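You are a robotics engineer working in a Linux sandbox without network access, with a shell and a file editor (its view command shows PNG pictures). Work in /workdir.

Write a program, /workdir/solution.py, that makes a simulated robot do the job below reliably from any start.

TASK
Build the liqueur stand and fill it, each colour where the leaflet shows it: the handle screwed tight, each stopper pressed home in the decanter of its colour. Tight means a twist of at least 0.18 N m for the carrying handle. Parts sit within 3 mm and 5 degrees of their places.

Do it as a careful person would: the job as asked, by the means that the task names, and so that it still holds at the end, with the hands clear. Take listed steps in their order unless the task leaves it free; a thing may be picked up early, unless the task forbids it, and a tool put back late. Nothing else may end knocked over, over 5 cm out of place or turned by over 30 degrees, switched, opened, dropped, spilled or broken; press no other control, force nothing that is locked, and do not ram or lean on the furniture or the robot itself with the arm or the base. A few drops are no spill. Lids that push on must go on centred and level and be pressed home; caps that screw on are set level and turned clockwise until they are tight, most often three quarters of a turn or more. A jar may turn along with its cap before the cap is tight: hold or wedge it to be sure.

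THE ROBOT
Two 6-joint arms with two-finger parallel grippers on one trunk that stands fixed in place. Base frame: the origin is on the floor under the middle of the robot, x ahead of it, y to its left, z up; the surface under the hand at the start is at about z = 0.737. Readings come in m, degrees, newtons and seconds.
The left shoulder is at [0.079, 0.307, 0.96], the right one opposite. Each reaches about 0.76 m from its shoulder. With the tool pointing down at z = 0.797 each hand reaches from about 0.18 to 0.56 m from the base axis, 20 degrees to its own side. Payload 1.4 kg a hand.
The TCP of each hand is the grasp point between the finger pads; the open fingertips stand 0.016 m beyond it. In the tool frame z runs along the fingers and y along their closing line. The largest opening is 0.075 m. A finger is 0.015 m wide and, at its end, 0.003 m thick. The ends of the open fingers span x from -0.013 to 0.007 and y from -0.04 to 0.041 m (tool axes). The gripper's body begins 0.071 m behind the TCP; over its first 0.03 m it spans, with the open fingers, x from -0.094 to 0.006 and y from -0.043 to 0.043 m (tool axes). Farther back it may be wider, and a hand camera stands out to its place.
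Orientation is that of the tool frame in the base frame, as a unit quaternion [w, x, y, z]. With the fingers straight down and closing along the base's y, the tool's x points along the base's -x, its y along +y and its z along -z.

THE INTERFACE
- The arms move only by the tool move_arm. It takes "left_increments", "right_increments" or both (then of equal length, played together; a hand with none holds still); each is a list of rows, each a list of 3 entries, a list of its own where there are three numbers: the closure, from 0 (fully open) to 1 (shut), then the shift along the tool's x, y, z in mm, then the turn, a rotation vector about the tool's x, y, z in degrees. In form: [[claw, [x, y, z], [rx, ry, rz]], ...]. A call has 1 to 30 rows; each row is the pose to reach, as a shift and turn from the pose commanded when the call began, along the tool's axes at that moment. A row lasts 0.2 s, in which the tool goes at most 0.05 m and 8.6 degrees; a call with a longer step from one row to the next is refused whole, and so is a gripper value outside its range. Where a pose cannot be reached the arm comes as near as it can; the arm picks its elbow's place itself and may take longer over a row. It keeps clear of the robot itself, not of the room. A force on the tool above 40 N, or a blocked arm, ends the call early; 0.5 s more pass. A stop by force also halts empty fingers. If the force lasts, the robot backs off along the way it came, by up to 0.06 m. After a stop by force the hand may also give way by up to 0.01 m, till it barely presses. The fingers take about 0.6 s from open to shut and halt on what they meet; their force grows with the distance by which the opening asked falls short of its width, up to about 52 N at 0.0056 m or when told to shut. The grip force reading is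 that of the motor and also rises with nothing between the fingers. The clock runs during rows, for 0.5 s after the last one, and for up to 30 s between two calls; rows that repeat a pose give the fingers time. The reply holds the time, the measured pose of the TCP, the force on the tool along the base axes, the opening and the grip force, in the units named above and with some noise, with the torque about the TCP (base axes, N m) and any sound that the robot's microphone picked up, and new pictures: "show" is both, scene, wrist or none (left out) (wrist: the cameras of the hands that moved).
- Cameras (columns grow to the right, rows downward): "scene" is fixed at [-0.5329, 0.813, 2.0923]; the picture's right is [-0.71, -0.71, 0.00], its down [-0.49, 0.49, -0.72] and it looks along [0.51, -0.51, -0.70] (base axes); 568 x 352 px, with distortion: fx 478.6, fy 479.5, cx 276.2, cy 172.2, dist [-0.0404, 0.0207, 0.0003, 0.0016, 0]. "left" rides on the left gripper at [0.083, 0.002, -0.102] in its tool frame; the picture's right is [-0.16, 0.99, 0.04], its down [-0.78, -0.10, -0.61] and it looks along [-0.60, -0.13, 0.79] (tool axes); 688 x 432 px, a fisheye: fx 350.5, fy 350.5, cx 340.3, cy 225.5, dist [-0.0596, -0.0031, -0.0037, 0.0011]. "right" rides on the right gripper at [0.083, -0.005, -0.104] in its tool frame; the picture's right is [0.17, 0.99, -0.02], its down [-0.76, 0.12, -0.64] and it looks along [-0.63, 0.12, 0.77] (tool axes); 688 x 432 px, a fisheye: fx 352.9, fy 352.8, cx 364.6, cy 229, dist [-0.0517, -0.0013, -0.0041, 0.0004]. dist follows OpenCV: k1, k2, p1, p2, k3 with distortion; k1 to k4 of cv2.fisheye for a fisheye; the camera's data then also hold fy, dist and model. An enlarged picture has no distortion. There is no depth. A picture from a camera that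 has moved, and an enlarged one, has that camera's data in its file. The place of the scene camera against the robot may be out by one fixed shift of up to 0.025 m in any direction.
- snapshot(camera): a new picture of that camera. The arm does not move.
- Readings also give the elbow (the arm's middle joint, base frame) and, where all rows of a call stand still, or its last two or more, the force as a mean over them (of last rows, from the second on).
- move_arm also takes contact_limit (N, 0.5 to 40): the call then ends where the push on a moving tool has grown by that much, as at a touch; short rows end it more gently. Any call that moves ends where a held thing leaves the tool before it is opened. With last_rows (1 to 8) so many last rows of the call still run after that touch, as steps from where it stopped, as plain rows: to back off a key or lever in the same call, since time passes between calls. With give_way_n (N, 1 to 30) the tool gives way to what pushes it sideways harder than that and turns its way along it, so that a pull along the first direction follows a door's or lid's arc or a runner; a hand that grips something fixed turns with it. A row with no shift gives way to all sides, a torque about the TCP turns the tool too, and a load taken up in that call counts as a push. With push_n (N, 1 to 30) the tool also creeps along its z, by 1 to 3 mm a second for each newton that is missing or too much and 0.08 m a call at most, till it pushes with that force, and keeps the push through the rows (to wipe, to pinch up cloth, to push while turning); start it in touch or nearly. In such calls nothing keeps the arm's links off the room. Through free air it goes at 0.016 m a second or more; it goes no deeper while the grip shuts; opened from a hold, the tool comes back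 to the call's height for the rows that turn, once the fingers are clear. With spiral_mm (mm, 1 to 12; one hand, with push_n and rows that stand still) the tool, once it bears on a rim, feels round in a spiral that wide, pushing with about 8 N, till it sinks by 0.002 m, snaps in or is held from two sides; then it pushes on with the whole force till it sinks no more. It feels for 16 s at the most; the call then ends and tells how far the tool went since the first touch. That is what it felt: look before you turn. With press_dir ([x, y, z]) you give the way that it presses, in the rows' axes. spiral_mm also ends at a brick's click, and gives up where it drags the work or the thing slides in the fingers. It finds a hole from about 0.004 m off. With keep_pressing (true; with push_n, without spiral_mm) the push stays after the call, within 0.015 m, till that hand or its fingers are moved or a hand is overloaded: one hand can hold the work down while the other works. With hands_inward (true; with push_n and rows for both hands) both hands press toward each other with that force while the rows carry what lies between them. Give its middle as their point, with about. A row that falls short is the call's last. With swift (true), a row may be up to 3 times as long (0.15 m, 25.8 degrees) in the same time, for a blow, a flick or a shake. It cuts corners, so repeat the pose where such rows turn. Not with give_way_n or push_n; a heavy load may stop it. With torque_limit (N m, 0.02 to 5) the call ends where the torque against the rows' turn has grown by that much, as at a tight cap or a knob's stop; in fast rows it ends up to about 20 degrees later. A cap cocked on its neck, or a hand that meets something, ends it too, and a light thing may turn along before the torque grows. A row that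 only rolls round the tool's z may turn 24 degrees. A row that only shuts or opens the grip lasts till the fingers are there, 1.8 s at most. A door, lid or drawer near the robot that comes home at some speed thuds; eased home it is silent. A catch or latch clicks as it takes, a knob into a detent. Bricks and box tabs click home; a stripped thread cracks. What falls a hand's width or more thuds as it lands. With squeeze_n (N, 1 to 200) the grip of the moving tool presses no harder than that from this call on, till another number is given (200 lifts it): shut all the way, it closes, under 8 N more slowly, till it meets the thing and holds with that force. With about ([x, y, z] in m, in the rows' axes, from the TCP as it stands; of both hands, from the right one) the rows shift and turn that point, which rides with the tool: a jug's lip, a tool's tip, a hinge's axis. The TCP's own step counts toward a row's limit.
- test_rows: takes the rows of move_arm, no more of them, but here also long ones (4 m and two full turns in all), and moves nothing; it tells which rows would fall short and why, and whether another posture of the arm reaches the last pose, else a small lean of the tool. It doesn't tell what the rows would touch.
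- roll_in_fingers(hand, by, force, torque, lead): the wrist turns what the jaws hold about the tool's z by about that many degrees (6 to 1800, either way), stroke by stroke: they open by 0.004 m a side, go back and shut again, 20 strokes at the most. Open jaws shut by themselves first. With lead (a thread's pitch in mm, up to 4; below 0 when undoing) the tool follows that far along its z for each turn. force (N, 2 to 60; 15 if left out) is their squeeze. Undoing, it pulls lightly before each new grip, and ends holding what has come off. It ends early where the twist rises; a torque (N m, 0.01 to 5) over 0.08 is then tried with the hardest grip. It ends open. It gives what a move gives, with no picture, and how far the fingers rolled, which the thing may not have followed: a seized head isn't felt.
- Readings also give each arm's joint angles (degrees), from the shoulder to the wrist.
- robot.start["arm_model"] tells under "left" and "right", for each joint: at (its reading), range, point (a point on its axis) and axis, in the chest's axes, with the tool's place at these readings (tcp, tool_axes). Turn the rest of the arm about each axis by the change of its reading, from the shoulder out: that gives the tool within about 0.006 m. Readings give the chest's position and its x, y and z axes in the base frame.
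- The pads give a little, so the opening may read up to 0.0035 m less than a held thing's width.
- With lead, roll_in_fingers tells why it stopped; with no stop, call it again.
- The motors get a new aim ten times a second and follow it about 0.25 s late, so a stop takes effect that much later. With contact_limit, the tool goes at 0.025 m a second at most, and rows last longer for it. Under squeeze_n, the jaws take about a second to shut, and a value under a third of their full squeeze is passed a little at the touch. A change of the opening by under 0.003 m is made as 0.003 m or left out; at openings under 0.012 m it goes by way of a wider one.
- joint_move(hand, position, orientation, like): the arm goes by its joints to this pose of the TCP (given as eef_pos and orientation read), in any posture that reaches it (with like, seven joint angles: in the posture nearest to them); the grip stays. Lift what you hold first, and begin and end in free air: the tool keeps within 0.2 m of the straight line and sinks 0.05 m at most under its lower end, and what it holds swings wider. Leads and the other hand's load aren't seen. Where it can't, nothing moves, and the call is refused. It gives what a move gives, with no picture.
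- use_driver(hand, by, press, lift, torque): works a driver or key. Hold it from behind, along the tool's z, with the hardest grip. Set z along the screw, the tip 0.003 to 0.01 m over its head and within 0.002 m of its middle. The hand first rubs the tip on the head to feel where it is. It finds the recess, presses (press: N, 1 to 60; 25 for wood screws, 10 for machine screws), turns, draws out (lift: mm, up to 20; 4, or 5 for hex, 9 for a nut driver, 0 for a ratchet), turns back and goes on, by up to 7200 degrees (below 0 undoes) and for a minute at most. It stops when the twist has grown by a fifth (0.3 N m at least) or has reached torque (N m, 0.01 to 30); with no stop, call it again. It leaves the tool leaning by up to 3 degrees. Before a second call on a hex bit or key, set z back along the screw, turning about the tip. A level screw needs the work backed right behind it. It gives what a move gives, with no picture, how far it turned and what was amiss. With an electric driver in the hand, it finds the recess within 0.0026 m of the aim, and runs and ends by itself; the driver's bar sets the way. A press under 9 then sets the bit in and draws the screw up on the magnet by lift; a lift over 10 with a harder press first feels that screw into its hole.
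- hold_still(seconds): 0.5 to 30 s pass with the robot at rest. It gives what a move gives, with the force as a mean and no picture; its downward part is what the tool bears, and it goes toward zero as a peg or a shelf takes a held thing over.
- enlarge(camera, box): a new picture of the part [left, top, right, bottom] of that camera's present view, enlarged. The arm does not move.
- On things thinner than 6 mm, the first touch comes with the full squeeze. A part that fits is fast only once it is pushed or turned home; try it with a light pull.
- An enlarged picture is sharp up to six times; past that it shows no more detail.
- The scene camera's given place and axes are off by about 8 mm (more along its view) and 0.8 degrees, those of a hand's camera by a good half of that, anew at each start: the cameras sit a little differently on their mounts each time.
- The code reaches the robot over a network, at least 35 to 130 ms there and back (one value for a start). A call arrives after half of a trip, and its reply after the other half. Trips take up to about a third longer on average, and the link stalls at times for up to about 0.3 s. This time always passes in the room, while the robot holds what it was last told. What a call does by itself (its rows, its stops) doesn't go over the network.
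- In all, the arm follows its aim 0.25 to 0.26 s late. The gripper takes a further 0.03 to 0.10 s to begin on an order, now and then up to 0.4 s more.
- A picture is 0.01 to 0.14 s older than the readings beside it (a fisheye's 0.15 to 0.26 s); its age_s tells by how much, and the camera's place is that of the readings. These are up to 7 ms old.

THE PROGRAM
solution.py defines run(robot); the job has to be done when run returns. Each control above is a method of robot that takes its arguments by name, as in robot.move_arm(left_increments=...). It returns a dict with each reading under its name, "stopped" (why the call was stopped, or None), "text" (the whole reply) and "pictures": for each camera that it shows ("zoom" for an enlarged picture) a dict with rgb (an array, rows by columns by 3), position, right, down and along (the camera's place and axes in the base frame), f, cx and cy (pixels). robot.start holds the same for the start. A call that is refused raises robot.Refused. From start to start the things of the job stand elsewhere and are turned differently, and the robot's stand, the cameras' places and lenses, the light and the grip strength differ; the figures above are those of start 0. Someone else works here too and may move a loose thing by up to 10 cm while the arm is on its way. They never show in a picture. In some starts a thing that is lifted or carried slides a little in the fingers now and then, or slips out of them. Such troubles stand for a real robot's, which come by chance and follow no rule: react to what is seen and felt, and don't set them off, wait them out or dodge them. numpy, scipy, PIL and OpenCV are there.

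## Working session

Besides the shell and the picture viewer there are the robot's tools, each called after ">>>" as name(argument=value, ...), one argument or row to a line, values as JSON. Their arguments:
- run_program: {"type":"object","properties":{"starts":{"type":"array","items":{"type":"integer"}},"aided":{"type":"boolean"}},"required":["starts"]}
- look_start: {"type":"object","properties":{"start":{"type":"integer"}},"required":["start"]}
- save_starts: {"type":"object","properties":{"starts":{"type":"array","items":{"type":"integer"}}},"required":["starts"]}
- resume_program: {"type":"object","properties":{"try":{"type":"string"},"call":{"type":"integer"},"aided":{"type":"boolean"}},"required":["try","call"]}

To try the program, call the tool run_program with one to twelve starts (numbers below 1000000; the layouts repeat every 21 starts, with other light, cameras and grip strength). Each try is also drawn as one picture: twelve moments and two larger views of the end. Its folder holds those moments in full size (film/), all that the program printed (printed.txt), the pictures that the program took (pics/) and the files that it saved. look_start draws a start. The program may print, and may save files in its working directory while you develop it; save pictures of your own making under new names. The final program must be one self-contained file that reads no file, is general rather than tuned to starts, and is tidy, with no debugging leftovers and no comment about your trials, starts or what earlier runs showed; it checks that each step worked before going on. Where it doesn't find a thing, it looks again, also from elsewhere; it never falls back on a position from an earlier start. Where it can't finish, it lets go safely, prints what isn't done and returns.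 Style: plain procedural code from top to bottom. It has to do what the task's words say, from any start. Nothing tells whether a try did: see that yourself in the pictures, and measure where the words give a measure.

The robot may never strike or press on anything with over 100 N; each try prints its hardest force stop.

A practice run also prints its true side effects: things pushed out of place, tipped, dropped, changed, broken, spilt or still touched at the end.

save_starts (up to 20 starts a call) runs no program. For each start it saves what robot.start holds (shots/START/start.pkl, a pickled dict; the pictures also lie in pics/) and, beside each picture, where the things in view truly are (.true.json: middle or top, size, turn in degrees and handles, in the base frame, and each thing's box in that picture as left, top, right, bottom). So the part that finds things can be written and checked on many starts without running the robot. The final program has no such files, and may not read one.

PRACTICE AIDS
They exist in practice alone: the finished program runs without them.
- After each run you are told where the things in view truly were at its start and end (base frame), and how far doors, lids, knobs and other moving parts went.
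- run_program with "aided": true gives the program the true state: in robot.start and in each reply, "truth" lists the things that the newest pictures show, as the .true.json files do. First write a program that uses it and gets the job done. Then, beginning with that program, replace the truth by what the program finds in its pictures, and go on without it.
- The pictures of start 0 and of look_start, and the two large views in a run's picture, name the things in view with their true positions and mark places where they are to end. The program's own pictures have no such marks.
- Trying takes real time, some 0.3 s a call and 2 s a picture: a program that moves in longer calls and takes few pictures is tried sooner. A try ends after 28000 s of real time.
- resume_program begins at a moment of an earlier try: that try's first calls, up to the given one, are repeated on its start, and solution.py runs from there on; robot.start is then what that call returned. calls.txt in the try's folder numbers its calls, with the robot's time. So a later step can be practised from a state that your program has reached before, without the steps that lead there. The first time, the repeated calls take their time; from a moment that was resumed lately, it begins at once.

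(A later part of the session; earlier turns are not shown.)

```bash
cd /workdir && cat src/30_fit.py src/32_calibrate.py src/34_clear.py
```

```text
# ---------------------------------------------------------------- fitting shapes to pictures

def project(view, points):
    """Pixels of points given in the camera's frame."""
    return view["f"] * points[..., :2] / np.maximum(points[..., 2:], 1e-3) + view["centre"]


def in_picture(view, pixels, border=3):
    return ((pixels > border) & (pixels < np.array(view["rgb"].shape[1::-1]) - 1 - border)).all(-1)


def sample(image, pixels):
    pixels = np.asarray(pixels, np.float32)
    flat = pixels.reshape(-1, pixels.shape[-2], 2)
    values = cv2.remap(image, flat, None, cv2.INTER_LINEAR, borderMode=cv2.BORDER_REPLICATE)
    return values.reshape(pixels.shape[:-1] + image.shape[2:])


def contrast(view, blur):
    """Brightness and two colour differences, weighted so that a change of colour counts most."""
    if blur not in view["cache"]:
        mix = np.array([[0.2, 0.2, 0.2], [1.0, -1.0, 0.0], [0.5, 0.5, -1.0]], np.float32)
        view["cache"][blur] = cv2.GaussianBlur(cv2.transform(view["rgb"].astype(np.float32), mix), (0, 0), blur)
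    return view["cache"][blur]


def unhidden(view, points, skip=None):
    """Which points (camera frame) are hidden neither by the fingers nor by another known thing."""
    free = np.ones(len(points), bool)
    for thing in view["fingers"] + world["things"]:
        if thing is not skip and thing["T"] is not None and not thing.get("rough"):
            local = inverse(thing["T"]) @ view["T"]
            margin = 0.8 * MM if thing["kind"] == "fingers" or thing["kind"] in PROFILE else -MM
            free[free] = ~hides(thing, local[:3, 3], to_world(local, points[free]), margin)
    return free


def seen_outline(view, thing, X, spacing):
    """The edge points of a thing at pose X in the camera's frame that this picture can show."""
    eye = inverse(X)[:3, 3]
    pixel = max(to_world(X, np.mean(bounds(thing), axis=0))[2], 0.08) / view["f"]
    points, along = outline(thing["kind"], eye, min(spacing * pixel, 5 * MM), pixel)
    placed = to_world(X, points)
    keep = in_picture(view, project(view, placed), 5) & (placed[:, 2] > 0.02)
    keep[keep] = unhidden(view, placed[keep], thing)
    return points[keep], along[keep]


def pixels_and_normals(view, X, points, along):
    pixels = project(view, to_world(X, points))
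    tangent = unit(project(view, to_world(X, points + 1e-4 * along)) - pixels)
    return pixels, tangent[:, ::-1] * [1, -1]


def edge_profiles(view, pixels, normals, reach):
    """Edge strength across each outline point; edges that run another way count less."""
    blur = 0.8 if reach < 5 else 1.4 if reach < 14 else 2.5
    image = contrast(view, blur)
    offsets = np.linspace(-1.2, 1.2, 25) * reach
    tangent = normals[:, None, ::-1] * [1, -1] * blur
    across = normals[:, None] * blur * 0.7
    middle = pixels[:, None] + normals[:, None] * offsets[:, None]
    a, b, c, d = (sample(image, middle + i * across + j * tangent) for i in (1, -1) for j in (1, -1))
    return offsets, np.maximum(length(a + b - c - d) - 0.7 * length(a - b + c - d), 0)


def nearest_edges(view, pixels, normals, reach):
    """For each outline point: how far off its edge lies, and how clear that edge is (0 to 1)."""
    offsets, strength = edge_profiles(view, pixels, normals, reach)
    before, here, after = strength[:, :-2], strength[:, 1:-1], strength[:, 2:]
    merit = np.sqrt(here) * (here >= before) * (here > after) * np.exp(-0.5 * (offsets[1:-1] / reach / 0.8) ** 2)
    best = np.arange(len(pixels)), merit.argmax(1)
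    a, b, c = before[best], here[best], after[best]
    fine = np.clip(0.5 * (a - c) / np.minimum(a - 2 * b + c, -1e-6), -0.5, 0.5)
    return offsets[1:-1][best[1]] + fine * (offsets[1] - offsets[0]), (merit[best] > 0) * b ** 2 / (b ** 2 + 50)


def edge_map(view, shrink):
    """How clearly an edge of each of eight directions passes each pixel of the shrunk picture."""
    key = ("edges", shrink)
    if key not in view["cache"]:
        image = cv2.resize(contrast(view, 0.8), None, fx=1 / shrink, fy=1 / shrink, interpolation=cv2.INTER_AREA)
        gx, gy = cv2.Sobel(image, -1, 1, 0, scale=0.25), cv2.Sobel(image, -1, 0, 1, scale=0.25)
        total = np.ones((1, 3), np.float32)
        xx, xy, yy = (cv2.transform(g, total) for g in (gx * gx, gx * gy, gy * gy))
        layers = []
        for angle in np.arange(8) * np.pi / 4:
            match = np.maximum(((xx - yy) * float(np.cos(angle)) + xy * float(2 * np.sin(angle))) / (xx + yy + 60), 0)
            layers.append((255 * cv2.GaussianBlur(match * match, (0, 0), 0.7)).astype(np.uint8))
        view["cache"][key] = np.array(layers)
    return view["cache"][key]


def edge_support(view, pixels, normals, shrink):
    layers = edge_map(view, shrink)
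    layer = np.rint(np.arctan2(normals[..., 1], normals[..., 0]) * 8 / np.pi).astype(int) % 8
    cell = np.clip(((pixels + 0.5) / shrink).astype(np.int32), 0, np.array(layers.shape[:0:-1]) - 1)
    return layers[layer, cell[..., 1], cell[..., 0]] / np.float32(255)


def slide_outline(view, thing, X, doubt, ways):
    """Shift the thing along two ways (camera frame), within doubt, to where its outline fits best."""
    points, along = seen_outline(view, thing, X, 9)
    if len(points) < 12:
        return X
    normals = pixels_and_normals(view, X, points, along)[1]
    points = to_world(X, points)
    pixel = points[:, 2].mean() / view["f"]
    shrink = 1 if doubt < 10 * pixel else 2 if doubt < 30 * pixel else 4
    steps = np.linspace(-doubt, doubt, 2 * int(doubt / pixel / shrink) + 3)
    shifts = np.array(list(itertools.product(steps, steps))) @ ways.T
    score = edge_support(view, project(view, points + shifts[:, None]), normals, shrink).mean(1)
    return shifted(X, shifts[np.argmax(score * (1 - 0.12 * (length(shifts) / doubt) ** 2))])


def fit(view, thing, spread, doubt=0.0, reaches=(9, 5, 3, 2, 2), axes=np.eye(3)):
    """Fit a thing's outline to one picture, starting from where it is thought to be.

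    spread is how far its turn (degrees) and place (mm) may be out, along the axes and about its
    middle. Returns its pose in the camera's frame, the share of its outline that was matched,
    and the information that the picture holds on that pose; None where too little of it shows.
    """
    centre = pose(np.mean(bounds(thing), axis=0))
    start = inverse(view["T"]) @ thing["T"]
    stiffness = np.kron(np.eye(2), thing["T"][:3, :3].T @ axes) / (np.asarray(spread) * np.repeat([DEG, MM], 3))
    stiffness = stiffness @ stiffness.T
    loosest = view["T"][:3, :3].T @ axes[:, np.argsort(spread[3:])[1:]]
    X = slide_outline(view, thing, start, doubt, loosest) if doubt else start
    for reach in reaches:
        points, along = seen_outline(view, thing, X, 7)
        if len(points) < 12:
            return None
        pixels, normals = pixels_and_normals(view, X, points, along)
        offset, clear = nearest_edges(view, pixels, normals, reach)
        found = pixels + normals * offset[:, None]
        # Neighbouring edge points err together, so many of them count as few.
        worth = min(1.0, 40 / len(points)) / 0.4 ** 2
        for _ in range(3):
            placed = to_world(X, points)
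            miss = ((found - project(view, placed)) * normals).sum(1)
            slope = np.column_stack([normals, -(normals * placed[:, :2]).sum(1) / placed[:, 2]])
            slope = (slope * view["f"] / placed[:, 2:]) @ X[:3, :3]
            J = np.hstack([np.cross(points - centre[:3, 3], slope), slope])
            weight = worth * clear / (1 + (miss / (0.15 + 0.3 * reach)) ** 2) ** 1.5
            info = J.T @ (J * weight[:, None])
            pull = as_nudge(inverse(X @ centre) @ start @ centre)
            step = np.linalg.solve(info + stiffness, J.T @ (weight * miss) + stiffness @ pull)
            X = X @ centre @ nudge(step) @ inverse(centre)
    tolerance = max(1.0, 0.15 * MM * view["f"] / placed[:, 2].mean())
    return {"X": X, "T": view["T"] @ X, "match": float(np.mean(clear * (np.abs(miss) < tolerance))),
            "info": info, "centre": centre, "count": len(points)}


# ---------------------------------------------------------------- learning the arms' errors

def note_sighting(view, thing, found):
    """Keep where a picture showed the base or the plate, with the weight that it deserves."""
    X = found["X"] @ found["centre"]
    back = inverse(X)
    carry = np.block([[back[:3, :3], np.zeros((3, 3))], [np.cross(back[:3, 3], back[:3, :3].T).T, back[:3, :3]]])
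    shake = carry * np.repeat([0.05 * DEG, 0.25 * MM], 3)
    doubt = np.linalg.inv(found["info"] + np.eye(6)) + shake @ shake.T
    world["sightings"].append({"hand": view["hand"], "q": view["q"], "drift": view["drift"], "thing": thing, "X": X,
                               "scale": world["scale"], "weight": np.linalg.inv(np.linalg.cholesky(doubt))})


def adjust_arms():
    """Find the arms' errors, the set's size and the poses that explain all sightings best."""
    sightings = world["sightings"]
    things = {s["thing"]["kind"]: s["thing"] for s in sightings}
    size = USUAL_ERRORS.size

    def unpack(x):
        errors = {hand: USUAL_ERRORS + x[:, i * size:(i + 1) * size].reshape(-1, 5, 6) * ERROR_SPREAD
                  for i, hand in enumerate(SIDE)}
        scale = 1 + 0.05 * x[:, -1]
        places = x[:, 2 * size:-1].reshape(len(x), -1, 4) * 0.1
        return errors, scale, {kind: pose(t["T"][:3, 3] + places[:, i, :3], about(2, yaw_of(t["T"]) + places[:, i, 3]))
                               for i, (kind, t) in enumerate(things.items())}

    def misses(x):
        errors, scale, poses = unpack(x)
        out = []
        for s in sightings:
            hand = s["hand"]
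            camera = true_frames(hand, errors[hand], s["q"], s["drift"])[-1] @ arms[hand]["mount"] @ nudge(errors[hand][:, 4])
            centre = pose(np.mean(bounds(s["thing"]), axis=0) * scale[:, None] / world["scale"])
            seen = pose(s["X"][:3, 3] * scale[:, None] / s["scale"], s["X"][:3, :3])
            out.append(as_nudge(inverse(camera @ seen) @ poses[s["thing"]["kind"]] @ centre) @ s["weight"].T)
        for hand, arm in arms.items():
            if "fingers" in arm:
                miss = as_nudge(arm["mount"] @ nudge(errors[hand][:, 4]) @ arm["fingers"])
                out.append(miss / [1, 1, 1, MM, 0.25 * MM, MM])
        return np.stack(out, axis=1)

    x = np.concatenate([((arms[hand]["errors"] - USUAL_ERRORS) / np.maximum(ERROR_SPREAD, 1e-9)).ravel() for hand in SIDE]
                       + [np.zeros(4 * len(things)), [(world["scale"] - 1) / 0.05]])
    for tolerance in (1e4, 1e4, 20, 6, 4, 4):
        values = misses(x + 1e-5 * np.eye(len(x) + 1, len(x), -1))
        trust = (1 + (length(values[0]) / tolerance) ** 2)[:, None] ** -0.5
        J = ((values[1:] - values[0]) * trust / 1e-5).reshape(len(x), -1)
        x = x - np.linalg.solve(J @ J.T + np.eye(len(x)), J @ (values[0] * trust).ravel() + x)
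    errors, scale, poses = unpack(x[None])
    for hand in SIDE:
        arms[hand]["errors"] = errors[hand][0]
    for kind, thing in things.items():
        thing["T"] = poses[kind][0]
    world["scale"], world["table"] = float(scale[0]), float(poses["base"][0, 2, 3])
    return length(values[0])[:len(sightings)]


# ---------------------------------------------------------------- keeping clear of things
# The arm is a set of balls: x, y, z and radius, in mm.

FINGER_BALLS = np.array([(x, r, z, r) for z, r, far, count in (
    (13.5, 1.5, -6, 4), (10, 1.8, -10, 4), (5, 2.2, -15, 4), (-1, 2.6, -21, 4), (-8, 3.3, -28, 4),
    (-16, 4.3, -36, 4), (-26, 6.2, -46, 4), (-37, 8.5, -58, 4), (-49, 11, -84, 5))
    for x in np.linspace(far + r, 7 - r, count)])
BODY_BALLS = np.array(
    [(x, y, -73, 22) for x in (-79, -56, -33, -10) for y in (-29, 0, 29)]
    + [(-44, 0, z, 35) for z in (-105, -130, -155, -180)] + [(-84, 0, -100, 20)]
    + [(x, 0, -125, 16) for x in (0, 20, 40, 60)])
LINK_BALLS = {1: [(0, 0, z, 48) for z in (190, 264)], 2: [(x, 0, 60, 43) for x in (50, 100, 150, 200, 245)],
              3: [(35, 0, 35, 38), (74, 0, 50, 40), (74, 0, 85, 40)]}
TRUNK = {"kind": "trunk", "T": pose(), "box": [(-0.3, -0.38, 0), (0.13, 0.38, 0.99)], "rough": True}
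ROOMY = 0.04


def placed_balls(T, balls):
    centres = balls[..., :3] @ np.swapaxes(T[..., :3, :3], -1, -2) + T[..., None, :3, 3]
    return np.concatenate([centres, np.broadcast_to(balls[..., 3:], centres.shape[:-1] + (1,))], axis=-1)


def hand_balls(hand, opening):
    camera = np.append(to_world(camera_mount(hand), (0, 0, -0.018)), 0.03)
    balls = np.vstack([FINGER_BALLS * MM, FINGER_BALLS * MM * [1, -1, 1, 1], BODY_BALLS * MM, camera])
    slide = np.sign(balls * [0, 1, 0, 0]) * (np.arange(len(balls)) < 2 * len(FINGER_BALLS))[:, None]
    return balls + slide * np.asarray(opening)[..., None, None] / 2


def thing_balls(kind):
    if kind in SLAB:
        a, b, c = sized(SLAB[kind])
        return np.array([(x, y, c / 2, c / 2) for x in np.linspace(-a, a, 11) for y in np.linspace(-b, b, 8)])
    profile = sized(PROFILE[kind])
    profile = np.vstack([profile, (profile[1:] + profile[:-1])[np.diff(profile[:, 0]) > 0.02] / 2])
    return np.array([(r * np.cos(a), r * np.sin(a), z, 0) for z, r in profile for a in np.arange(8) * np.pi / 4])


def arm_balls(hand, q, opening, loaded=True):
    frames = true_frames(hand, arms[hand]["errors"], q)
    parts = [placed_balls(frames[-1], hand_balls(hand, opening))]
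    parts += [placed_balls(frames[j], np.array(balls) * MM) for j, balls in LINK_BALLS.items()]
    held = arms[hand]["held"]
    if loaded and held:
        parts.append(placed_balls(frames[-1] @ held["in hand"], thing_balls(held["kind"])))
    return np.concatenate(parts, axis=-2)


def obstacles(*without):
    return [TRUNK] + [t for t in world["things"] if t["T"] is not None and not any(t is w for w in without)]


def clearance(balls, things, most=ROOMY):
    """The least gap between each set of balls and the things, up to most."""
    flat = balls.reshape(-1, 4)
    gaps = np.full(len(flat), most)
    lows, highs = (np.ascontiguousarray(flat[:, :3].T + way * (flat[:, 3] + most)) for way in (-1, 1))
    for thing in things:
        corners = to_world(thing["T"], list(itertools.product(*bounds(thing).T)))
        near = np.flatnonzero(((lows < corners.max(0)[:, None]) & (highs > corners.min(0)[:, None])).all(0))
        if len(near):
            gaps[near] = np.minimum(gaps[near], distance(thing, to_local(thing["T"], flat[near, :3])) - flat[near, 3])
    return gaps.reshape(balls.shape[:-1]).min(-1)


def over_table(balls):
    return (balls[..., 2] - balls[..., 3]).min(-1) - world["table"]


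def room_around(hand, q):
    """The gap between the arm with its load and everything else, for postures q."""
    arm, other = arms[hand], OTHER[hand]
    balls = arm_balls(hand, q, max(arm["width"], arm["opening"]))
    gap = np.minimum(clearance(balls, obstacles(arm["held"])), over_table(balls))
    theirs = arm_balls(other, arms[other]["q"], WIDEST, loaded=False)
    theirs = theirs[(theirs[:, 3] > 0.025) | (np.arange(len(theirs)) % 6 == 0)]
    apart = cdist(balls[..., :3].reshape(-1, 3), theirs[:, :3]) - theirs[:, 3]
    return np.minimum(gap, (apart.min(1).reshape(balls.shape[:-1]) - balls[..., 3]).min(-1) - 0.04)


def effort(step):
    """About how many metres the hand's farthest part goes in a change of posture."""
    return length(step * [0.6, 0.45, 0.35, 0.28, 0.22, 0.14])


def tightness(hand, a, b):
    """The least gap on the way from posture a to b, and how far the hand goes close to things."""
    count = int(effort(b - a) / 0.012) + 2
    gaps = room_around(hand, np.linspace(a, b, count))
    return gaps.min(), 0.012 * ((1 - gaps / ROOMY) ** 2).sum()


def route(hand, goal):
    """Postures that lead clear of everything to the goal, or None."""
    start, chance = arms[hand]["q"], world["chance"]
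    ends = np.array([start, goal])
    needed = min(0.014, room_around(hand, ends).min() - 2 * MM)
    tools = tool_at(hand, ends)
    inward = unit((SHOULDER[hand][:3, 3] - tools[:, :3, 3]) * [1, 1, 0])
    nodes = np.vstack([ends] + [joints_for(hand, shifted(tools, UP * up + inward * back - tools[:, :3, 2] * out))
                                for up, back, out in ((0.04, 0, 0), (0.09, 0.01, 0), (0.15, 0.04, 0),
                                                      (0.06, 0.06, 0), (0.02, 0, 0.06), (0.17, 0.13, 0))])
    nodes = nodes[(leeway(nodes) > -6 * DEG * (nodes[:, 2] < JOINT_RANGE[0, 2])) | (np.arange(len(nodes)) < 2)]
    tested = {}
    for _ in range(4):
        costs = effort(nodes[:, None] - nodes) + 0.06
        for _ in range(60):
            for pair, cost in tested.items():
                costs[pair] = costs[pair[::-1]] = cost
            total, before = dijkstra(costs, indices=0, return_predecessors=True)
            if total[1] > 100:
                break
            path = [1]
            while path[0]:
                path.insert(0, before[path[0]])
            fresh = [pair for pair in zip(path, path[1:]) if pair not in tested]
            if not fresh:
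                return nodes[path[1:]]
            for pair in fresh:
                least, close = tightness(hand, *nodes[list(pair)])
                tested[pair] = costs[pair] + 6 * close if least > needed else 1e3
        extra = ends[chance.integers(2, size=300)] + chance.normal(size=(300, 6)) * chance.uniform(0.1, 0.6, (300, 1))
        extra = extra[leeway(extra) > 0]
        nodes = np.vstack([nodes, extra[room_around(hand, extra) > 0.03][:14]])
    return None
```

```bash
cd /workdir && cat src/40_move.py src/45_base.py
```

```text
# ---------------------------------------------------------------- moving and looking

def read_pose(reply, hand):
    w, x, y, z = reply[hand + "_orientation"]
    return pose(reply[hand + "_eef_pos"], Rotation.from_quat([x, y, z, w]).as_matrix())


def picture_pose(picture):
    return pose(picture["position"], turn(turn_vector(np.column_stack([picture[k] for k in ("right", "down", "along")]))))


def take_readings(reply):
    for hand, arm in arms.items():
        arm["read"] = read_pose(reply, hand)
        q = solve_joints(inverse(SHOULDER[hand]) @ arm["read"])
        arm["drift"] = np.clip(arm["drift"] + (q - arm["q"]) / (0.1 * DEG), -1, 1)
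        arm.update(q=q, width=reply[hand + "_gripper_width"], force=np.array(reply[hand + "_wrist_force"]),
                   torque=np.array(reply[hand + "_torque"]))
        if arm["held"]:
            arm["held"]["T"] = tool_pose(hand) @ arm["held"]["in hand"]


def wake_up(robot):
    world.clear()
    world.update(robot=robot, scale=1.0, table=TABLE_HEIGHT, things=[], sightings=[], views=[], templates={},
                 chance=np.random.default_rng(0))
    for hand in SIDE:
        lens = robot.start["pictures"][hand]
        arms[hand] = {"errors": USUAL_ERRORS, "lens": lens, "mount": inverse(read_pose(robot.start, hand)) @ picture_pose(lens),
                      "q": np.zeros(6), "drift": np.zeros(6), "opening": WIDEST, "held": None}
    take_readings(robot.start)
    for arm in arms.values():
        arm["aim"] = arm["q"]


def play(hand, postures, openings=None, **options):
    """Run through postures, a row each. Returns why the arm was stopped, or None."""
    arm, robot = arms[hand], world["robot"]
    openings = np.broadcast_to(arm["opening"] if openings is None else openings, len(postures))
    for first in range(0, len(postures), 30):
        aims, widths = np.array(postures[first:first + 30]), openings[first:first + 30]
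        steps = as_nudge(inverse(link_frames(arm["aim"])[-1]) @ link_frames(aims)[-1])
        rows = [[float(np.clip(1 - width / WIDEST, 0, 1)), (step[3:] / MM).tolist(), (step[:3] / DEG).tolist()]
                for step, width in zip(steps, widths)]
        reply = robot.move_arm(**{hand + "_increments": rows}, **options)
        take_readings(reply)
        arm.update(aim=arm["q"] if reply["stopped"] else aims[-1], opening=float(widths[-1]))
        if reply["stopped"]:
            return reply["stopped"]
    return None


def paced(postures, pace):
    """Pick rows from a finely divided way, so that the tool starts and ends gently."""
    tools = link_frames(postures)[-1]
    steps = as_nudge(inverse(tools[:-1]) @ tools[1:])
    rows = np.append(0, np.cumsum(np.maximum(length(steps[:, 3:]) / 0.046, length(steps[:, :3]) / (8 * DEG)) + 1e-9))
    count = int(rows[-1] / pace + 2.3)
    speed = np.minimum(np.minimum(np.arange(count) + 1, count - np.arange(count)) / 2.2, 1)
    marks = np.cumsum(speed) / speed.sum() * rows[-1]
    return np.column_stack([np.interp(np.append(marks, rows[-1]), rows, joint) for joint in postures.T])


def travel(hand, goal):
    """Take the arm round all things to a posture. Tells whether it got there."""
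    for _ in range(2):
        postures = route(hand, goal)
        if postures is None:
            return False
        if not any(play(hand, paced(np.linspace(arms[hand]["aim"], q, 60), 1.0)) for q in postures):
            return True
        if arms[hand]["held"] and not still_holds(hand):
            return False
    return False


def glide(hand, T, pace=0.4, **options):
    """Move the tool straight to pose T. Returns why it was stopped, or None."""
    postures = joints_for(hand, between(tool_at(hand, arms[hand]["aim"]), T, np.linspace(0, 1, 30)), arms[hand]["drift"])
    return play(hand, paced(postures, pace), **options)


def trim(hand):
    """In free air: allow from now on for most of what the arm is off its aim."""
    arms[hand]["aim"] = 0.35 * arms[hand]["aim"] + 0.65 * arms[hand]["q"]


def settle(hand, T, tolerance=0.5 * MM, point=(0, 0, 0), pace=0.4):
    """Glide to T, then make up for friction until a point of the tool is within tolerance."""
    for _ in range(5):
        miss = inverse(T) @ tool_pose(hand)
        if length(to_world(miss, point) - point) < tolerance and length(turn_vector(miss[:3, :3])) < DEG:
            break
        trim(hand)
        if glide(hand, T, pace):
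            return False
    return True


def set_fingers(hand, opening, rows=1, **options):
    arm = arms[hand]
    return play(hand, [arm["aim"]] * rows, np.linspace(arm["width"], opening, rows + 1)[1:], **options)


def still_holds(hand):
    return arms[hand]["width"] > 3 * MM


def look(hand, points, margin=0.01):
    """An enlarged picture of the surroundings of some points, or None if they are out of view."""
    arm, lens = arms[hand], arms[hand]["lens"]
    around = np.reshape(points, (-1, 1, 3)) + margin * np.vstack([np.eye(3), -np.eye(3)])
    local = to_local(tool_pose(hand) @ camera_mount(hand), around.reshape(-1, 3))
    angle = np.minimum(np.arctan2(length(local[:, :2]), local[:, 2]), 1.0)
    radius = lens["f"] * angle * np.polyval([*lens["dist"][::-1], 1], angle ** 2)
    pixels = unit(local[:, :2]) * radius[:, None] + [lens["cx"], lens["cy"]]
    middle, half = (pixels.max(0) + pixels.min(0)) / 2, np.maximum(np.ptp(pixels, axis=0) / 2, 55)
    box = np.clip([middle - half, middle + half], 0, lens["rgb"].shape[1::-1]).astype(int)
    if np.ptp(box, axis=0).min() < 30:
        return None
    picture = world["robot"].enlarge(camera=hand, box=box.ravel().tolist())["pictures"]["zoom"]
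    q = solve_joints(inverse(SHOULDER[hand]) @ picture_pose(picture) @ inverse(arm["mount"]))
    return place_view({"rgb": picture["rgb"], "f": picture["f"], "centre": np.array([picture["cx"], picture["cy"]]),
                       "hand": hand, "q": q, "drift": arm["drift"], "width": arm["width"], "cache": {}})


def place_view(view):
    """Work out where camera and fingers were for a picture, by what is now known of the arm."""
    tool = true_frames(view["hand"], arms[view["hand"]]["errors"], view["q"], view["drift"])[-1]
    view.update(T=tool @ camera_mount(view["hand"]), fingers=[{"kind": "fingers", "T": tool, "opening": view["width"]}])
    return view


def look_at(hand, thing, margin=0.01):
    return look(hand, to_world(thing["T"], list(itertools.product(*bounds(thing).T))), margin)


def viewpoints(hand, point, radius, count=50000):
    """Random postures whose camera shows a ball round the point beside the fingers; and the cameras' places."""
    q = world["chance"].uniform(JOINT_RANGE[0] + 5 * DEG, JOINT_RANGE[1] - 5 * DEG, (count, 6))
    x, y, _ = to_local(SHOULDER[hand], point)
    q[:, 0] = np.arctan2(y, x) + q[:, 0] * 0.5
    q[:, 1] = world["chance"].uniform(0, 115 * DEG, count) - q[:, 2] - q[:, 3]
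    q = q[leeway(q) > 5 * DEG]
    tool = tool_at(hand, q)
    eye = camera_mount(hand)[:3, 3]
    sight = rotate(np.swapaxes(tool[:, :3, :3], 1, 2), point - tool[:, :3, 3]) - eye
    size = np.arctan2(radius, length(sight))
    shows = ((np.abs(np.arctan2(-sight[:, 0], sight[:, 2]) - 17 * DEG) < np.maximum(14 * DEG - size, 4 * DEG))
             & (np.abs(np.arcsin(unit(sight)[:, 1])) < np.maximum(34 * DEG - size, 10 * DEG)))
    q, tool = q[shows], tool[shows]
    free = room_around(hand, q) > 0.025
    return q[free], tool[free, :3, 3] + tool[free, :3, :3] @ eye


def park(hand):
    """Fold the arm away on its own side."""
    goal = DEG * np.array([38 * SIDE[hand], -22, 8, 72, 0, 0])
    return effort(goal - arms[hand]["q"]) < 0.05 or travel(hand, goal)


# ---------------------------------------------------------------- finding the base, and calibrating on it

def plane_grid(low, high, step, z):
    x, y = np.meshgrid(np.arange(low[0], high[0], step), np.arange(low[1], high[1], step), indexing="ij")
    return np.stack([x, y, np.full_like(x, z)], axis=-1)


def peaks(score, apart, least, count):
    """The cells of the highest local maxima."""
    cells = np.argwhere((score >= cv2.dilate(score, np.ones((apart, apart), np.uint8))) & (score > least))
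    return tuple(cells[np.argsort(-score[tuple(cells.T)])[:count]].T)


def four_hole_poses(view):
    """Poses of the base that would put its corner holes on four dark dots of the picture."""
    grid = plane_grid((0.2, -0.6), (0.95, 0.7), 1.5 * MM, world["table"] + height_of("base"))
    pixels = project(view, to_local(view["T"], grid))
    light = np.log(cv2.GaussianBlur(sample(view["rgb"].max(2).astype(np.float32), pixels), (0, 0), 0.9) + 12)
    ring = [(5, 0), (-5, 0), (0, 5), (0, -5), (4, 3), (-3, 4), (-4, -3), (3, -4)]
    darker = (np.min([np.roll(light, shift, (0, 1)) for shift in ring], axis=0) - light) * in_picture(view, pixels)
    cells = peaks(darker, 9, 0.08, 80)
    dots, pixels = grid[cells][:, :2] @ [1, 1j], pixels[cells]
    holes = sized([(x, y, SLAB["base"][2]) for x, y in CORNERS])
    poses = []
    for i, j in itertools.combinations(range(len(dots)), 2):
        diagonal = dots[j] - dots[i]
        if not 0.19 < abs(diagonal) < 0.32:
            continue
        others = (dots[i] + dots[j]) / 2 + diagonal / 2 * complex(*CORNERS[1]) / complex(*CORNERS[3]) * np.array([[1], [-1]])
        if np.abs(dots - others).min(1).max() < 0.03:
            seen = pixels[[i, *np.abs(dots - others).argmin(1), j]]
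            _, spin, place = cv2.solvePnP(holes, (seen - view["centre"]) / view["f"], np.eye(3), None)
            X = pose(place.ravel(), turn(spin.ravel()))
            miss = length(project(view, to_world(X, holes)) - seen).max()
            if miss < 2.5 and (view["T"] @ X)[2, 2] > np.cos(13 * DEG):
                poses.append((miss, view["T"] @ X))
    return [T for _, T in sorted(poses, key=lambda entry: entry[0])[:6]]


def spot_base(view, expected=None):
    """The fit of the base in a picture whose camera may still be some degrees out, or None."""
    if expected is not None:
        found = fit(view, expected, (2, 2, 2, 10, 10, 10), 0.02)
        if found and found["match"] > 0.62 and found["count"] > 90:
            return found
    fits = []
    for T in four_hole_poses(view):
        if expected is not None and T[:3, 0] @ expected["T"][:3, 0] < 0:
            T = T @ pose(axes=about(2, np.pi))
        as_base, as_plate = (fit(view, {"kind": kind, "T": T @ pose((0, 0, height_of("base") - height_of(kind)))},
                                 (3, 3, 3, 10, 10, 10), reaches=(6, 3, 2, 2)) for kind in ("base", "plate"))
        if as_base and as_base["match"] > 0.5 and not (as_plate and as_plate["match"] > 0.75 * as_base["match"]):
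            fits.append(as_base)
    return max(fits, key=lambda found: found["match"], default=None)


def go_and_see(hand, point, radius, distance, side=UP, unlike=()):
    """Bring the camera to about that distance from a point: on that side of it, but not on those in unlike."""
    park(OTHER[hand])
    postures, eyes = viewpoints(hand, point, radius)
    sight = unit(eyes - point)
    cost = (0.5 * effort(postures - arms[hand]["q"]) + 2 * np.abs(np.log(length(eyes - point) / distance))
            - 1.5 * sight @ side + sum(np.exp(-(length(sight - old) / 0.5) ** 2) for old in unlike))
    return any(travel(hand, q) for q in postures[np.argsort(cost)[:3]])


def find_base():
    for hand, y in [("left", 0.1), ("right", -0.12), ("left", 0.35), ("right", 0.05), ("left", -0.05), ("right", -0.35)] * 2:
        point = np.array([0.55, y, world["table"]])
        if go_and_see(hand, point, 0.2, 0.5):
            found = spot_base(look(hand, point, 0.32))
            if found:
                return {"kind": "base", "T": pose(found["T"][:3, 3], about(2, yaw_of(found["T"])))}, hand
    return None, None


def sight_fingers(hand):
    """Find where the open fingers are as seen from their camera; keep the clearest result."""
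    arm = arms[hand]
    view = look(hand, to_world(tool_pose(hand), [(0, -0.05, 0), (0, 0.05, 0)]))
    found = fit(view, view["fingers"][0], (0.2, 0.2, 0.2, 6, 6, 6), 0.012, (20, 12, 7, 4, 2, 2))
    if found and found["match"] > arm.get("finger match", 0.5):
        arm.update({"fingers": found["X"], "finger match": found["match"]})


def spread_out(postures, first, count):
    """Some postures that differ as much as they can, in an order that is short to go through."""
    chosen = [first]
    for _ in range(min(count, len(postures))):
        weights = [2, 1.5, 1.5, 1, 1.3, 0.7]
        chosen.append(postures[cdist(postures * weights, np.array(chosen) * weights).min(1).argmax()])
    tour = [chosen.pop(0)]
    while chosen:
        tour.append(chosen.pop(effort(np.array(chosen) - tour[-1]).argmin()))
    return tour[1:]


def table_colour(hand, base):
    """The colour that the grey table round the base has in a hand's pictures."""
    ring, colours = to_world(base["T"], ring_points(0, 0, 0, 0.19, 0.02)[:, :3]), []
    for view in map(place_view, world["views"]):
        if view["hand"] == hand:
            pixels = project(view, to_local(view["T"], ring))
            colours.extend(sample(view["rgb"], pixels)[in_picture(view, pixels)] + 1.0)
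    return np.median(colours / np.mean(colours, axis=1, keepdims=True), axis=0)


def calibrate(hand, base):
    """Learn an arm's errors by looking at the base from many postures. Tells whether that worked."""
    park(OTHER[hand])
    for count in (10, 6, 6):
        postures, eyes = viewpoints(hand, middle_of(base), 0.1)
        sight = eyes - middle_of(base)
        good = (length(sight) > 0.26) & (unit(sight)[:, 2] > min(0.55, np.median(unit(sight)[:, 2])))
        agreeing = 0
        for q in spread_out(postures[good], arms[hand]["q"], count):
            view = travel(hand, q) and look_at(hand, base, 0.02)
            found = view and spot_base(view, base)
            if found:
                if arms[hand].get("finger match", 0) < 0.8:
                    sight_fingers(hand)
                note_sighting(view, base, found)
                world["views"].append(dict(view, cache={}))
                agreeing = sum(miss < 7 and s["hand"] == hand for miss, s in zip(adjust_arms(), world["sightings"]))
        if agreeing >= 8:
            arms[hand]["white"] = table_colour(hand, base)
            return True
    return False
```

```bash
cd /workdir && cat src/50_find.py src/55_survey.py
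```

```text
# ---------------------------------------------------------------- finding things in a picture

# Hue and how far it may stray, in degrees, and the least saturation.
TINTS = {"pink": (348, 24, 0.17), "blue": (200, 30, 0.2), "brass": (46, 15, 0.38), "wood": (36, 20, 0.2)}
OPALINE = ("pink", "blue")
# What is looked for, large things first: how many there are, and their tints.
STOCK = {"leaflet": (1, ("wood",)), "plate": (1, ("wood",)), "rack": (1, ("wood",)), "decanter": (2, OPALINE),
         "glass": (6, OPALINE), "handle": (1, ("brass",)), "stopper": (2, OPALINE), "pillar": (4, ("brass",))}
GOOD_MATCH = 0.5


def sort_of(thing):
    return thing["kind"].split()[-1]


def has_tint(view, tint):
    """Which pixels have that tint once the colour of the light is taken out."""
    if "hues" not in view["cache"]:
        even = cv2.GaussianBlur(view["rgb"].astype(np.float32), (0, 0), 1.0) / np.float32(arms[view["hand"]]["white"])
        view["cache"]["hues"] = cv2.split(cv2.cvtColor(even, cv2.COLOR_RGB2HSV))
    (hue, saturation, value), (middle, stray, least) = view["cache"]["hues"], TINTS[tint]
    return ((np.abs(wrap(hue - middle, 360)) < stray) & (saturation > least) & (value > 22)).astype(np.uint8)


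def probes(kind):
    """Points of a thing that show its tint from any side."""
    if kind in PROFILE:
        return np.outer([0.45, 0.3, 0.7], UP) * height_of(kind)
    spots = np.array([(28, 36), (-28, -36), (-92, 40), (92, -40), (92, 40), (-92, -40)])
    if kind == "leaflet":
        return on_plan(spots)
    return sized([(x, y, SLAB[kind][2]) for x, y in spots * ((1, 1) if kind == "plate" else (1.4, 0.15))])


def silhouette(view, thing):
    X = inverse(view["T"]) @ thing["T"]
    points = to_world(X, outline(thing["kind"], inverse(X)[:3, 3], 4 * MM)[0])
    pixels = project(view, points[points[:, 2] > 0.03])
    mask = np.zeros(view["rgb"].shape[:2], np.uint8)
    return cv2.fillConvexPoly(mask, cv2.convexHull(pixels.astype(np.int32)), 1) if len(pixels) > 2 else mask


def tint_of(view, thing):
    """Which of its possible tints a thing shows most, and on what share of it."""
    inside = silhouette(view, thing)
    return max((np.sum(has_tint(view, tint) & inside) / (inside.sum() + 1), tint) for tint in STOCK[sort_of(thing)][1])[::-1]


def unexplained(view, tints):
    """The pixels of these tints that belong to no known thing."""
    left = 0
    for tint in tints:
        covered = np.zeros(view["rgb"].shape[:2], np.uint8)
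        for thing in world["things"]:
            if not thing.get("rough") and (tint not in OPALINE or thing.get("colour") == tint or thing["kind"] == "leaflet"):
                covered |= silhouette(view, dict(thing, kind="post") if thing["kind"] == "base" else thing)
        left = left | (has_tint(view, tint) & (1 - cv2.dilate(covered, np.ones((7, 7), np.uint8))))
    return cv2.dilate(cv2.erode(left, np.ones((2, 2), np.uint8)), np.ones((7, 7), np.uint8))


def ground(points):
    """The height of the table, or of the base or the plate, at these points."""
    heights = np.full(len(points), world["table"])
    for thing in world["things"]:
        if thing["kind"] in ("base", "plate") and "in hand" not in thing:
            a, b, c = sized(SLAB[thing["kind"]])
            inside = (np.abs(to_local(thing["T"], points)[:, :2]) < (a, b)).all(1)
            heights[inside] = np.maximum(heights[inside], thing["T"][2, 3] + c)
    return heights


def resting_poses(kind, lying, count):
    """Poses in which a thing rests on the plane z = 0, at so many turns about the vertical."""
    if lying:
        T = pose(UP * radius_of(kind), about(1, np.pi / 2))
    else:
        T = pose(UP * height_of("rest") * (kind == "plate"))
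    T = shifted(T, -to_world(T, probes(kind)[0]) * [1, 1, 0])
    return pose(axes=about(2, np.arange(count) * 2 * np.pi / count)) @ T


def templates(kind):
    """A thing's outline from every ten degrees off its axis, as 64 points in random order."""
    if kind not in world["templates"]:
        eyes = 0.4 * about(1, np.linspace(2, 178, 19) * DEG * (kind in PROFILE)) @ UP
        edges = [np.hstack(outline(kind, eye + probes(kind)[0], 2.5 * MM)) for eye in eyes]
        share = world["chance"].permutation(64) / 64
        world["templates"][kind] = np.float32([points[(share * len(points)).astype(int)] for points in edges])
    return world["templates"][kind]


def outline_support(view, kind, places, axes, count, shrink):
    """How well the first points of the outline lie on edges, for many poses in the camera's frame."""
    polar = np.zeros(len(places), int)
    if kind in PROFILE:
        sight, axis = unit(-places - axes @ probes(kind)[0]), axes[:, :, 2]
        polar = np.rint(np.arccos(np.clip((sight * axis).sum(1), -1, 1)) / (10 * DEG)).astype(int)
        across = unit(np.cross(axis, sight))
        axes = np.stack([np.cross(across, axis), across, axis], axis=2)
    edges, axes = templates(kind)[polar, :count], np.float32(np.swapaxes(axes, 1, 2))
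    points, along = edges[..., :3] @ axes + np.float32(places[:, None]), edges[..., 3:] @ axes
    pixels = project(view, points)
    return np.where(in_picture(view, pixels), edge_support(view, pixels, np.cross(points, along), shrink), 0.12).mean(1)


def likely_poses(view, kind, lying, mask, middle, radius):
    """The resting poses near a point at which a kind of thing has its tint and its edges, with their scores."""
    step = (3 if kind in PROFILE else 6) * MM
    cells = plane_grid(middle - radius, middle + radius, step, 0).reshape(-1, 3)
    cells[:, 2] = ground(cells) if kind in PROFILE else world["table"]
    turns = resting_poses(kind, lying, 120 if kind not in PROFILE else int(height_of(kind) / 0.0017) if lying else 1)
    turns = turns[np.abs(yaw_of(turns) + np.pi / 2) < 0.7] if kind == "leaflet" else turns
    shrink = int(np.clip(0.6 * step * view["f"] / length(view["T"][:3, 3] - middle) + 0.5, 1, 8))
    flat = cv2.distanceTransform(np.uint8(edge_map(view, shrink).max(0) < 90), cv2.DIST_L2, 3)
    mask = mask & cv2.resize(np.uint8(flat < 14), mask.shape[::-1])

    def tinted(points):
        pixels = project(view, points)
        inside = in_picture(view, pixels) & (points[..., 2] > 0.03)
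        columns, rows = np.moveaxis((pixels * inside[..., None]).astype(int), -1, 0)
        return inside & (mask[rows, columns] > 0), inside

    cells, turns = to_local(view["T"], cells), pose(axes=view["T"][:3, :3].T) @ turns
    cells = cells[tinted(cells + to_world(turns[0], probes(kind)[0]))[0]][:8000]
    misses = np.zeros((len(cells), len(turns)), int)
    for probe in probes(kind)[1:]:
        good, inside = tinted(cells[:, None] + turns[:, :3, :3] @ probe + turns[:, :3, 3])
        misses += inside & ~good
    cell, which = np.nonzero(misses <= (kind not in PROFILE))
    for count, kept in ((6, 20000), (20, 2000), (64, 500)):
        score = outline_support(view, kind, cells[cell] + turns[which, :3, 3], turns[which, :3, :3], count, shrink)
        order = np.argsort(-score)[:kept]
        cell, which, score = cell[order], which[order], score[order]
    found = []
    while len(score) and score[0] > 0.26 and len(found) < (8 if kind in PROFILE else 2):
        found.append((score[0], {"kind": kind, "T": view["T"] @ shifted(turns[which[0]], cells[cell[0]])}))
        apart = length(cells[cell] - cells[cell[0]]) > 7 * step
        cell, which, score = cell[apart], which[apart], score[apart]
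    return found


def level_axes(thing):
    """Upright axes whose x runs along a lying thing."""
    return about(2, np.arctan2(thing["T"][1, 2], thing["T"][0, 2]))


def best_fit(view, thing, spread, doubt, axes, flip=False):
    """Fit a thing from several first guesses: turned about its axis if eight-sided, and end for end."""
    before, best = thing["T"], None
    rolls = pose(axes=about(2, DEG * np.array([0, 15, 30] if thing["kind"] in EIGHT_SIDED else [0])))
    if flip:
        rolls = np.vstack([rolls, pose(UP * height_of(thing["kind"]), about(0, np.pi)) @ rolls])
    sharp = view and view["f"] / length(view["T"][:3, 3] - middle_of(thing)) > 2500
    for T in before @ rolls if view else ():
        thing["T"] = T
        found = fit(view, thing, spread, doubt, (16, 9, 5, 3, 2, 2) if sharp else (7, 4, 2, 2), axes)
        if found and (best is None or found["match"] > best["match"]):
            best = found
    thing["T"] = before
    return best


def resting_fit(view, thing, doubt, flip=False):
    twist = (0.3, 0.3, 15) if upright(thing) else (15, 0.4, 10)
    return best_fit(view, thing, twist + (doubt / MM, doubt / MM, 1.0), doubt, level_axes(thing), flip and not upright(thing))


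def guesses(view, sort, middle, radius):
    """Things of one sort that a picture seems to show besides the known ones, the likeliest first."""
    mask = unexplained(view, STOCK[sort][1])
    ways = [(sort, False)] + [(sort, True)] * (sort in PROFILE) + [("tipped rack", False)] * (sort == "rack")
    found = [entry for kind, lying in ways for entry in likely_poses(view, kind, lying, mask, middle, radius)]
    return sorted(found, key=lambda entry: -entry[0])


# ---------------------------------------------------------------- keeping track of the table

def known(sort):
    return [thing for thing in world["things"] if sort_of(thing) == sort]


def is_known(thing):
    return any(thing is other for other in world["things"])


def loose_things():
    return [t for t in world["things"] if "colour" in t and not t.get("mounted") and "in hand" not in t]


def nearness(point, reach):
    return np.exp(-(length(world["cells"][..., :2] - point[:2]) / reach) ** 2)


def forget(thing):
    """Drop a thing that isn't where it was thought to be, and mark its surroundings for a new search."""
    world["things"] = [other for other in world["things"] if other is not thing]
    world["unseen"] += 3 * nearness(middle_of(thing), 0.12) + 0.3 * nearness(middle_of(thing), 0.35)


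def matches(found, least=GOOD_MATCH):
    return bool(found) and found["match"] > least


def visible(view, points, skip=None):
    local = to_local(view["T"], points)
    return in_picture(view, project(view, local)) & (local[:, 2] > 0.03) & unhidden(view, local, skip)


def share_shown(view, thing):
    eye = to_local(thing["T"], view["T"][:3, 3])
    return visible(view, to_world(thing["T"], outline(thing["kind"], eye, 4 * MM)[0]), thing).mean()


def measure(hand, thing, doubt, flip=False):
    """Look closely at a resting thing and correct its pose. Tells whether it was there."""
    found = resting_fit(look_at(hand, thing, doubt), thing, doubt, flip)
    if matches(found):
        thing["T"] = found["T"]
    return matches(found)


def discover(view, sort, middle, radius):
    """Check each guess at a new thing in an enlarged picture, and keep those that hold."""
    hopefuls = []
    for _, guess in guesses(view, sort, middle, radius)[:10]:
        found = resting_fit(view, guess, 3 * MM, flip=True)
        if matches(found, 0.65 if sort in ("glass", "decanter") and not upright(guess) else GOOD_MATCH):
            hopefuls.append(dict(guess, T=found["T"], match=found["match"]))
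    hopefuls = sorted((g for g in hopefuls if share_shown(view, g) > 0.55), key=lambda g: -g["match"])
    while hopefuls and (sort in PROFILE or not known(sort)):
        inside = silhouette(view, hopefuls[0])
        same = [(inside & area).sum() >= 0.4 * area.sum() for area in (silhouette(view, g) for g in hopefuls)]
        rivals, hopefuls = ([g for g, alike in zip(hopefuls, same) if alike == wanted] for wanted in (True, False))
        zoom = look_at(view["hand"], rivals[0])
        fits = [(resting_fit(zoom, g, 3 * MM, flip=True), g) for g in rivals[:3]]
        fits = [dict(g, T=found["T"], match=found["match"]) for found, g in fits
                if matches(found, GOOD_MATCH if sort in PROFILE else 0.6)]
        if fits:
            thing = max(fits, key=lambda g: g["match"])
            thing["colour"], share = tint_of(zoom, thing)
            if share > (0.12 if sort == "handle" else 0.25):
                world["things"].append(thing)


def read_plan(hand, leaflet):
    """The colour that the leaflet's plan shows at each spot of the stand, or None."""
    spots = BACK_ROW + FRONT_ROW + MIDDLE_ROW
    view = look(hand, to_world(leaflet["T"], on_plan((0, 0))), 0.07)
    found = view and fit(view, leaflet, (0.3, 0.3, 3, 5, 5, 5), reaches=(20, 12, 7, 4, 2))
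    if not matches(found, 0.3):
        return None
    rings = [ring_points(*spot, 0, 19 if spot in MIDDLE_ROW else 8, 3)[:, :2] for spot in spots]
    shares = np.array([[sample(has_tint(view, tint), project(view, to_world(found["X"], on_plan(ring)))).mean()
                        for tint in OPALINE] for ring in rings])
    blue = shares.argmax(1)
    if np.ptp(shares, axis=1).min() < 0.4 or blue[:6].sum() != 3 or blue[6:].sum() != 1:
        return None
    return {spot: OPALINE[i] for spot, i in zip(spots, blue)}


def discover_leaflet(view, middle, radius):
    """The leaflet counts as found once its plan is read. Its size is its own: the table gives its distance."""
    for _, leaflet in guesses(view, "leaflet", middle, radius):
        found = fit(view, leaflet, (0.3, 0.3, 10, 20, 20, 15), reaches=(24, 16, 10, 6, 3, 2, 2))
        plan = matches(found) and not known("leaflet") and read_plan(view["hand"], dict(leaflet, T=found["T"]))
        if plan:
            sight = found["T"][:3, 3] - view["T"][:3, 3]
            T = shifted(found["T"], sight * (world["table"] - found["T"][2, 3]) / sight[2])
            world["things"].append(dict(leaflet, T=T, plan=plan))


def scan(hand, middle, radius):
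    """Take a wide picture: forget the things that are gone from it and note the new ones."""
    view = look(hand, middle, radius)
    if not view:
        return
    for thing in loose_things():
        near = length(middle_of(thing) - view["T"][:3, 3]) < 0.6
        if near and share_shown(view, thing) > 0.8 and not matches(resting_fit(view, thing, 4 * MM)):
            if not measure(hand, thing, 12 * MM, flip=True):
                forget(thing)
    if not known("leaflet"):
        discover_leaflet(view, middle, radius + 0.15)
    for sort in STOCK:
        if sort in PROFILE or (sort in SLAB and not known(sort)):
            discover(view, sort, middle, radius + 0.1)
    if known("plate") and not known("rest"):
        world["things"].append({"kind": "rest", "T": pose([*known("plate")[0]["T"][:2, 3], world["table"]]), "rough": True})
    cells = world["cells"].reshape(-1, 3)
    sight = view["T"][:3, 3] - cells
    seen = (visible(view, cells) & visible(view, cells + UP * 0.06) & (length(sight) < 0.65) & (unit(sight)[:, 2] > 0.45)
            & (np.abs(cells - middle).max(1) < radius + 0.09))
    world["unseen"] *= np.where(seen, 0.15, 1).reshape(world["unseen"].shape)
    note_bare_table(view)


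def note_bare_table(view):
    """Count for each cell how often it has looked like bare table, less how often it has not."""
    cells = world["cells"].reshape(-1, 3)
    patch = cells[:, None] + plane_grid((-0.016, -0.016), (0.02, 0.02), 0.008, 0).reshape(-1, 3)
    colours = (sample(view["rgb"], project(view, to_local(view["T"], patch))) + 1.0) / arms[view["hand"]]["white"]
    light = colours.mean(2)
    plain = (np.ptp(colours.mean(1), axis=1) < 0.14 * light.mean(1)) & (light.min(1) > 0.55 * light.max(1))
    seen = visible(view, cells) & (unit(view["T"][:3, 3] - cells)[:, 2] > 0.4)
    world["bare"] += (seen * np.where(plain, 1, -1)).reshape(world["bare"].shape)


def missing():
    return [sort for sort, (number, _) in STOCK.items() if len(known(sort)) < number]


def hand_for(point):
    """The nearer hand; near the middle, either."""
    y = point[1] + world["chance"].uniform(-0.06, 0.06)
    return min(SIDE, key=lambda hand: length(tool_pose(hand)[:3, 3] - point) * 0.3 - y * SIDE[hand])


def take_stock(needed):
    """Search the table until all things are known, or at least the needed sorts."""
    for attempt in range(30):
        promise = cv2.GaussianBlur(world["unseen"], (0, 0), 3, borderType=cv2.BORDER_CONSTANT)
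        if not missing() or (promise.max() < 0.1 and not set(missing()) & set(needed)):
            break
        point = world["cells"][np.unravel_index(promise.argmax(), promise.shape)]
        hand = hand_for(point)
        arms[hand]["opening"] = WIDEST
        if go_and_see(hand, point, 0.15, 0.4, unit(UP + world["chance"].normal(size=3) * min(0.05 * attempt, 0.6))):
            scan(hand, point, 0.25)
        world["unseen"] *= 1 - 0.5 * nearness(point, 0.15)
    return not set(missing()) & set(needed)


def label_votes(view, base):
    """+1 if a picture shows that the label is on the base's -y side, -1 if on its +y side, else 0."""
    for side in (-1, 1):
        x, z = np.meshgrid(np.arange(-78, 79, 4), (7, 12, 17))
        points = to_world(base["T"], sized(np.stack([x, side * SLAB["base"][1] + 0 * x, z], axis=-1).reshape(-1, 3)))
        shown = visible(view, points) & (side * unit(view["T"][:3, 3] - points) @ base["T"][:3, 1] > 0.25)
        light = sample(view["rgb"], project(view, to_local(view["T"], points)))[:, 1] + 5.0
        label, flanks = light[shown & (np.abs(x.ravel()) < 32)], light[shown & (np.abs(x.ravel()) > 40)]
        if min(len(label), len(flanks)) > 24:
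            ratio = np.median(label) / np.median(flanks)
            return -side if ratio > 1.7 else side if 0.8 < ratio < 1.25 else 0
    return 0


def find_front(base):
    """Turn the base's frame so that its label is on the -y side."""
    votes = sum(label_votes(place_view(view), base) for view in world["views"])
    for side in (1, -1) * 3:
        if abs(votes) < 2:
            outward = side * base["T"][:3, 1]
            hand = hand_for(middle_of(base) + 0.3 * outward)
            view = go_and_see(hand, middle_of(base) + 0.08 * outward, 0.08, 0.3, outward + UP * 0.7) and look_at(hand, base)
            votes += label_votes(view, base) if view else 0
    base["T"] = base["T"] @ pose(axes=about(2, np.pi * (votes < 0)))
    return votes != 0
```

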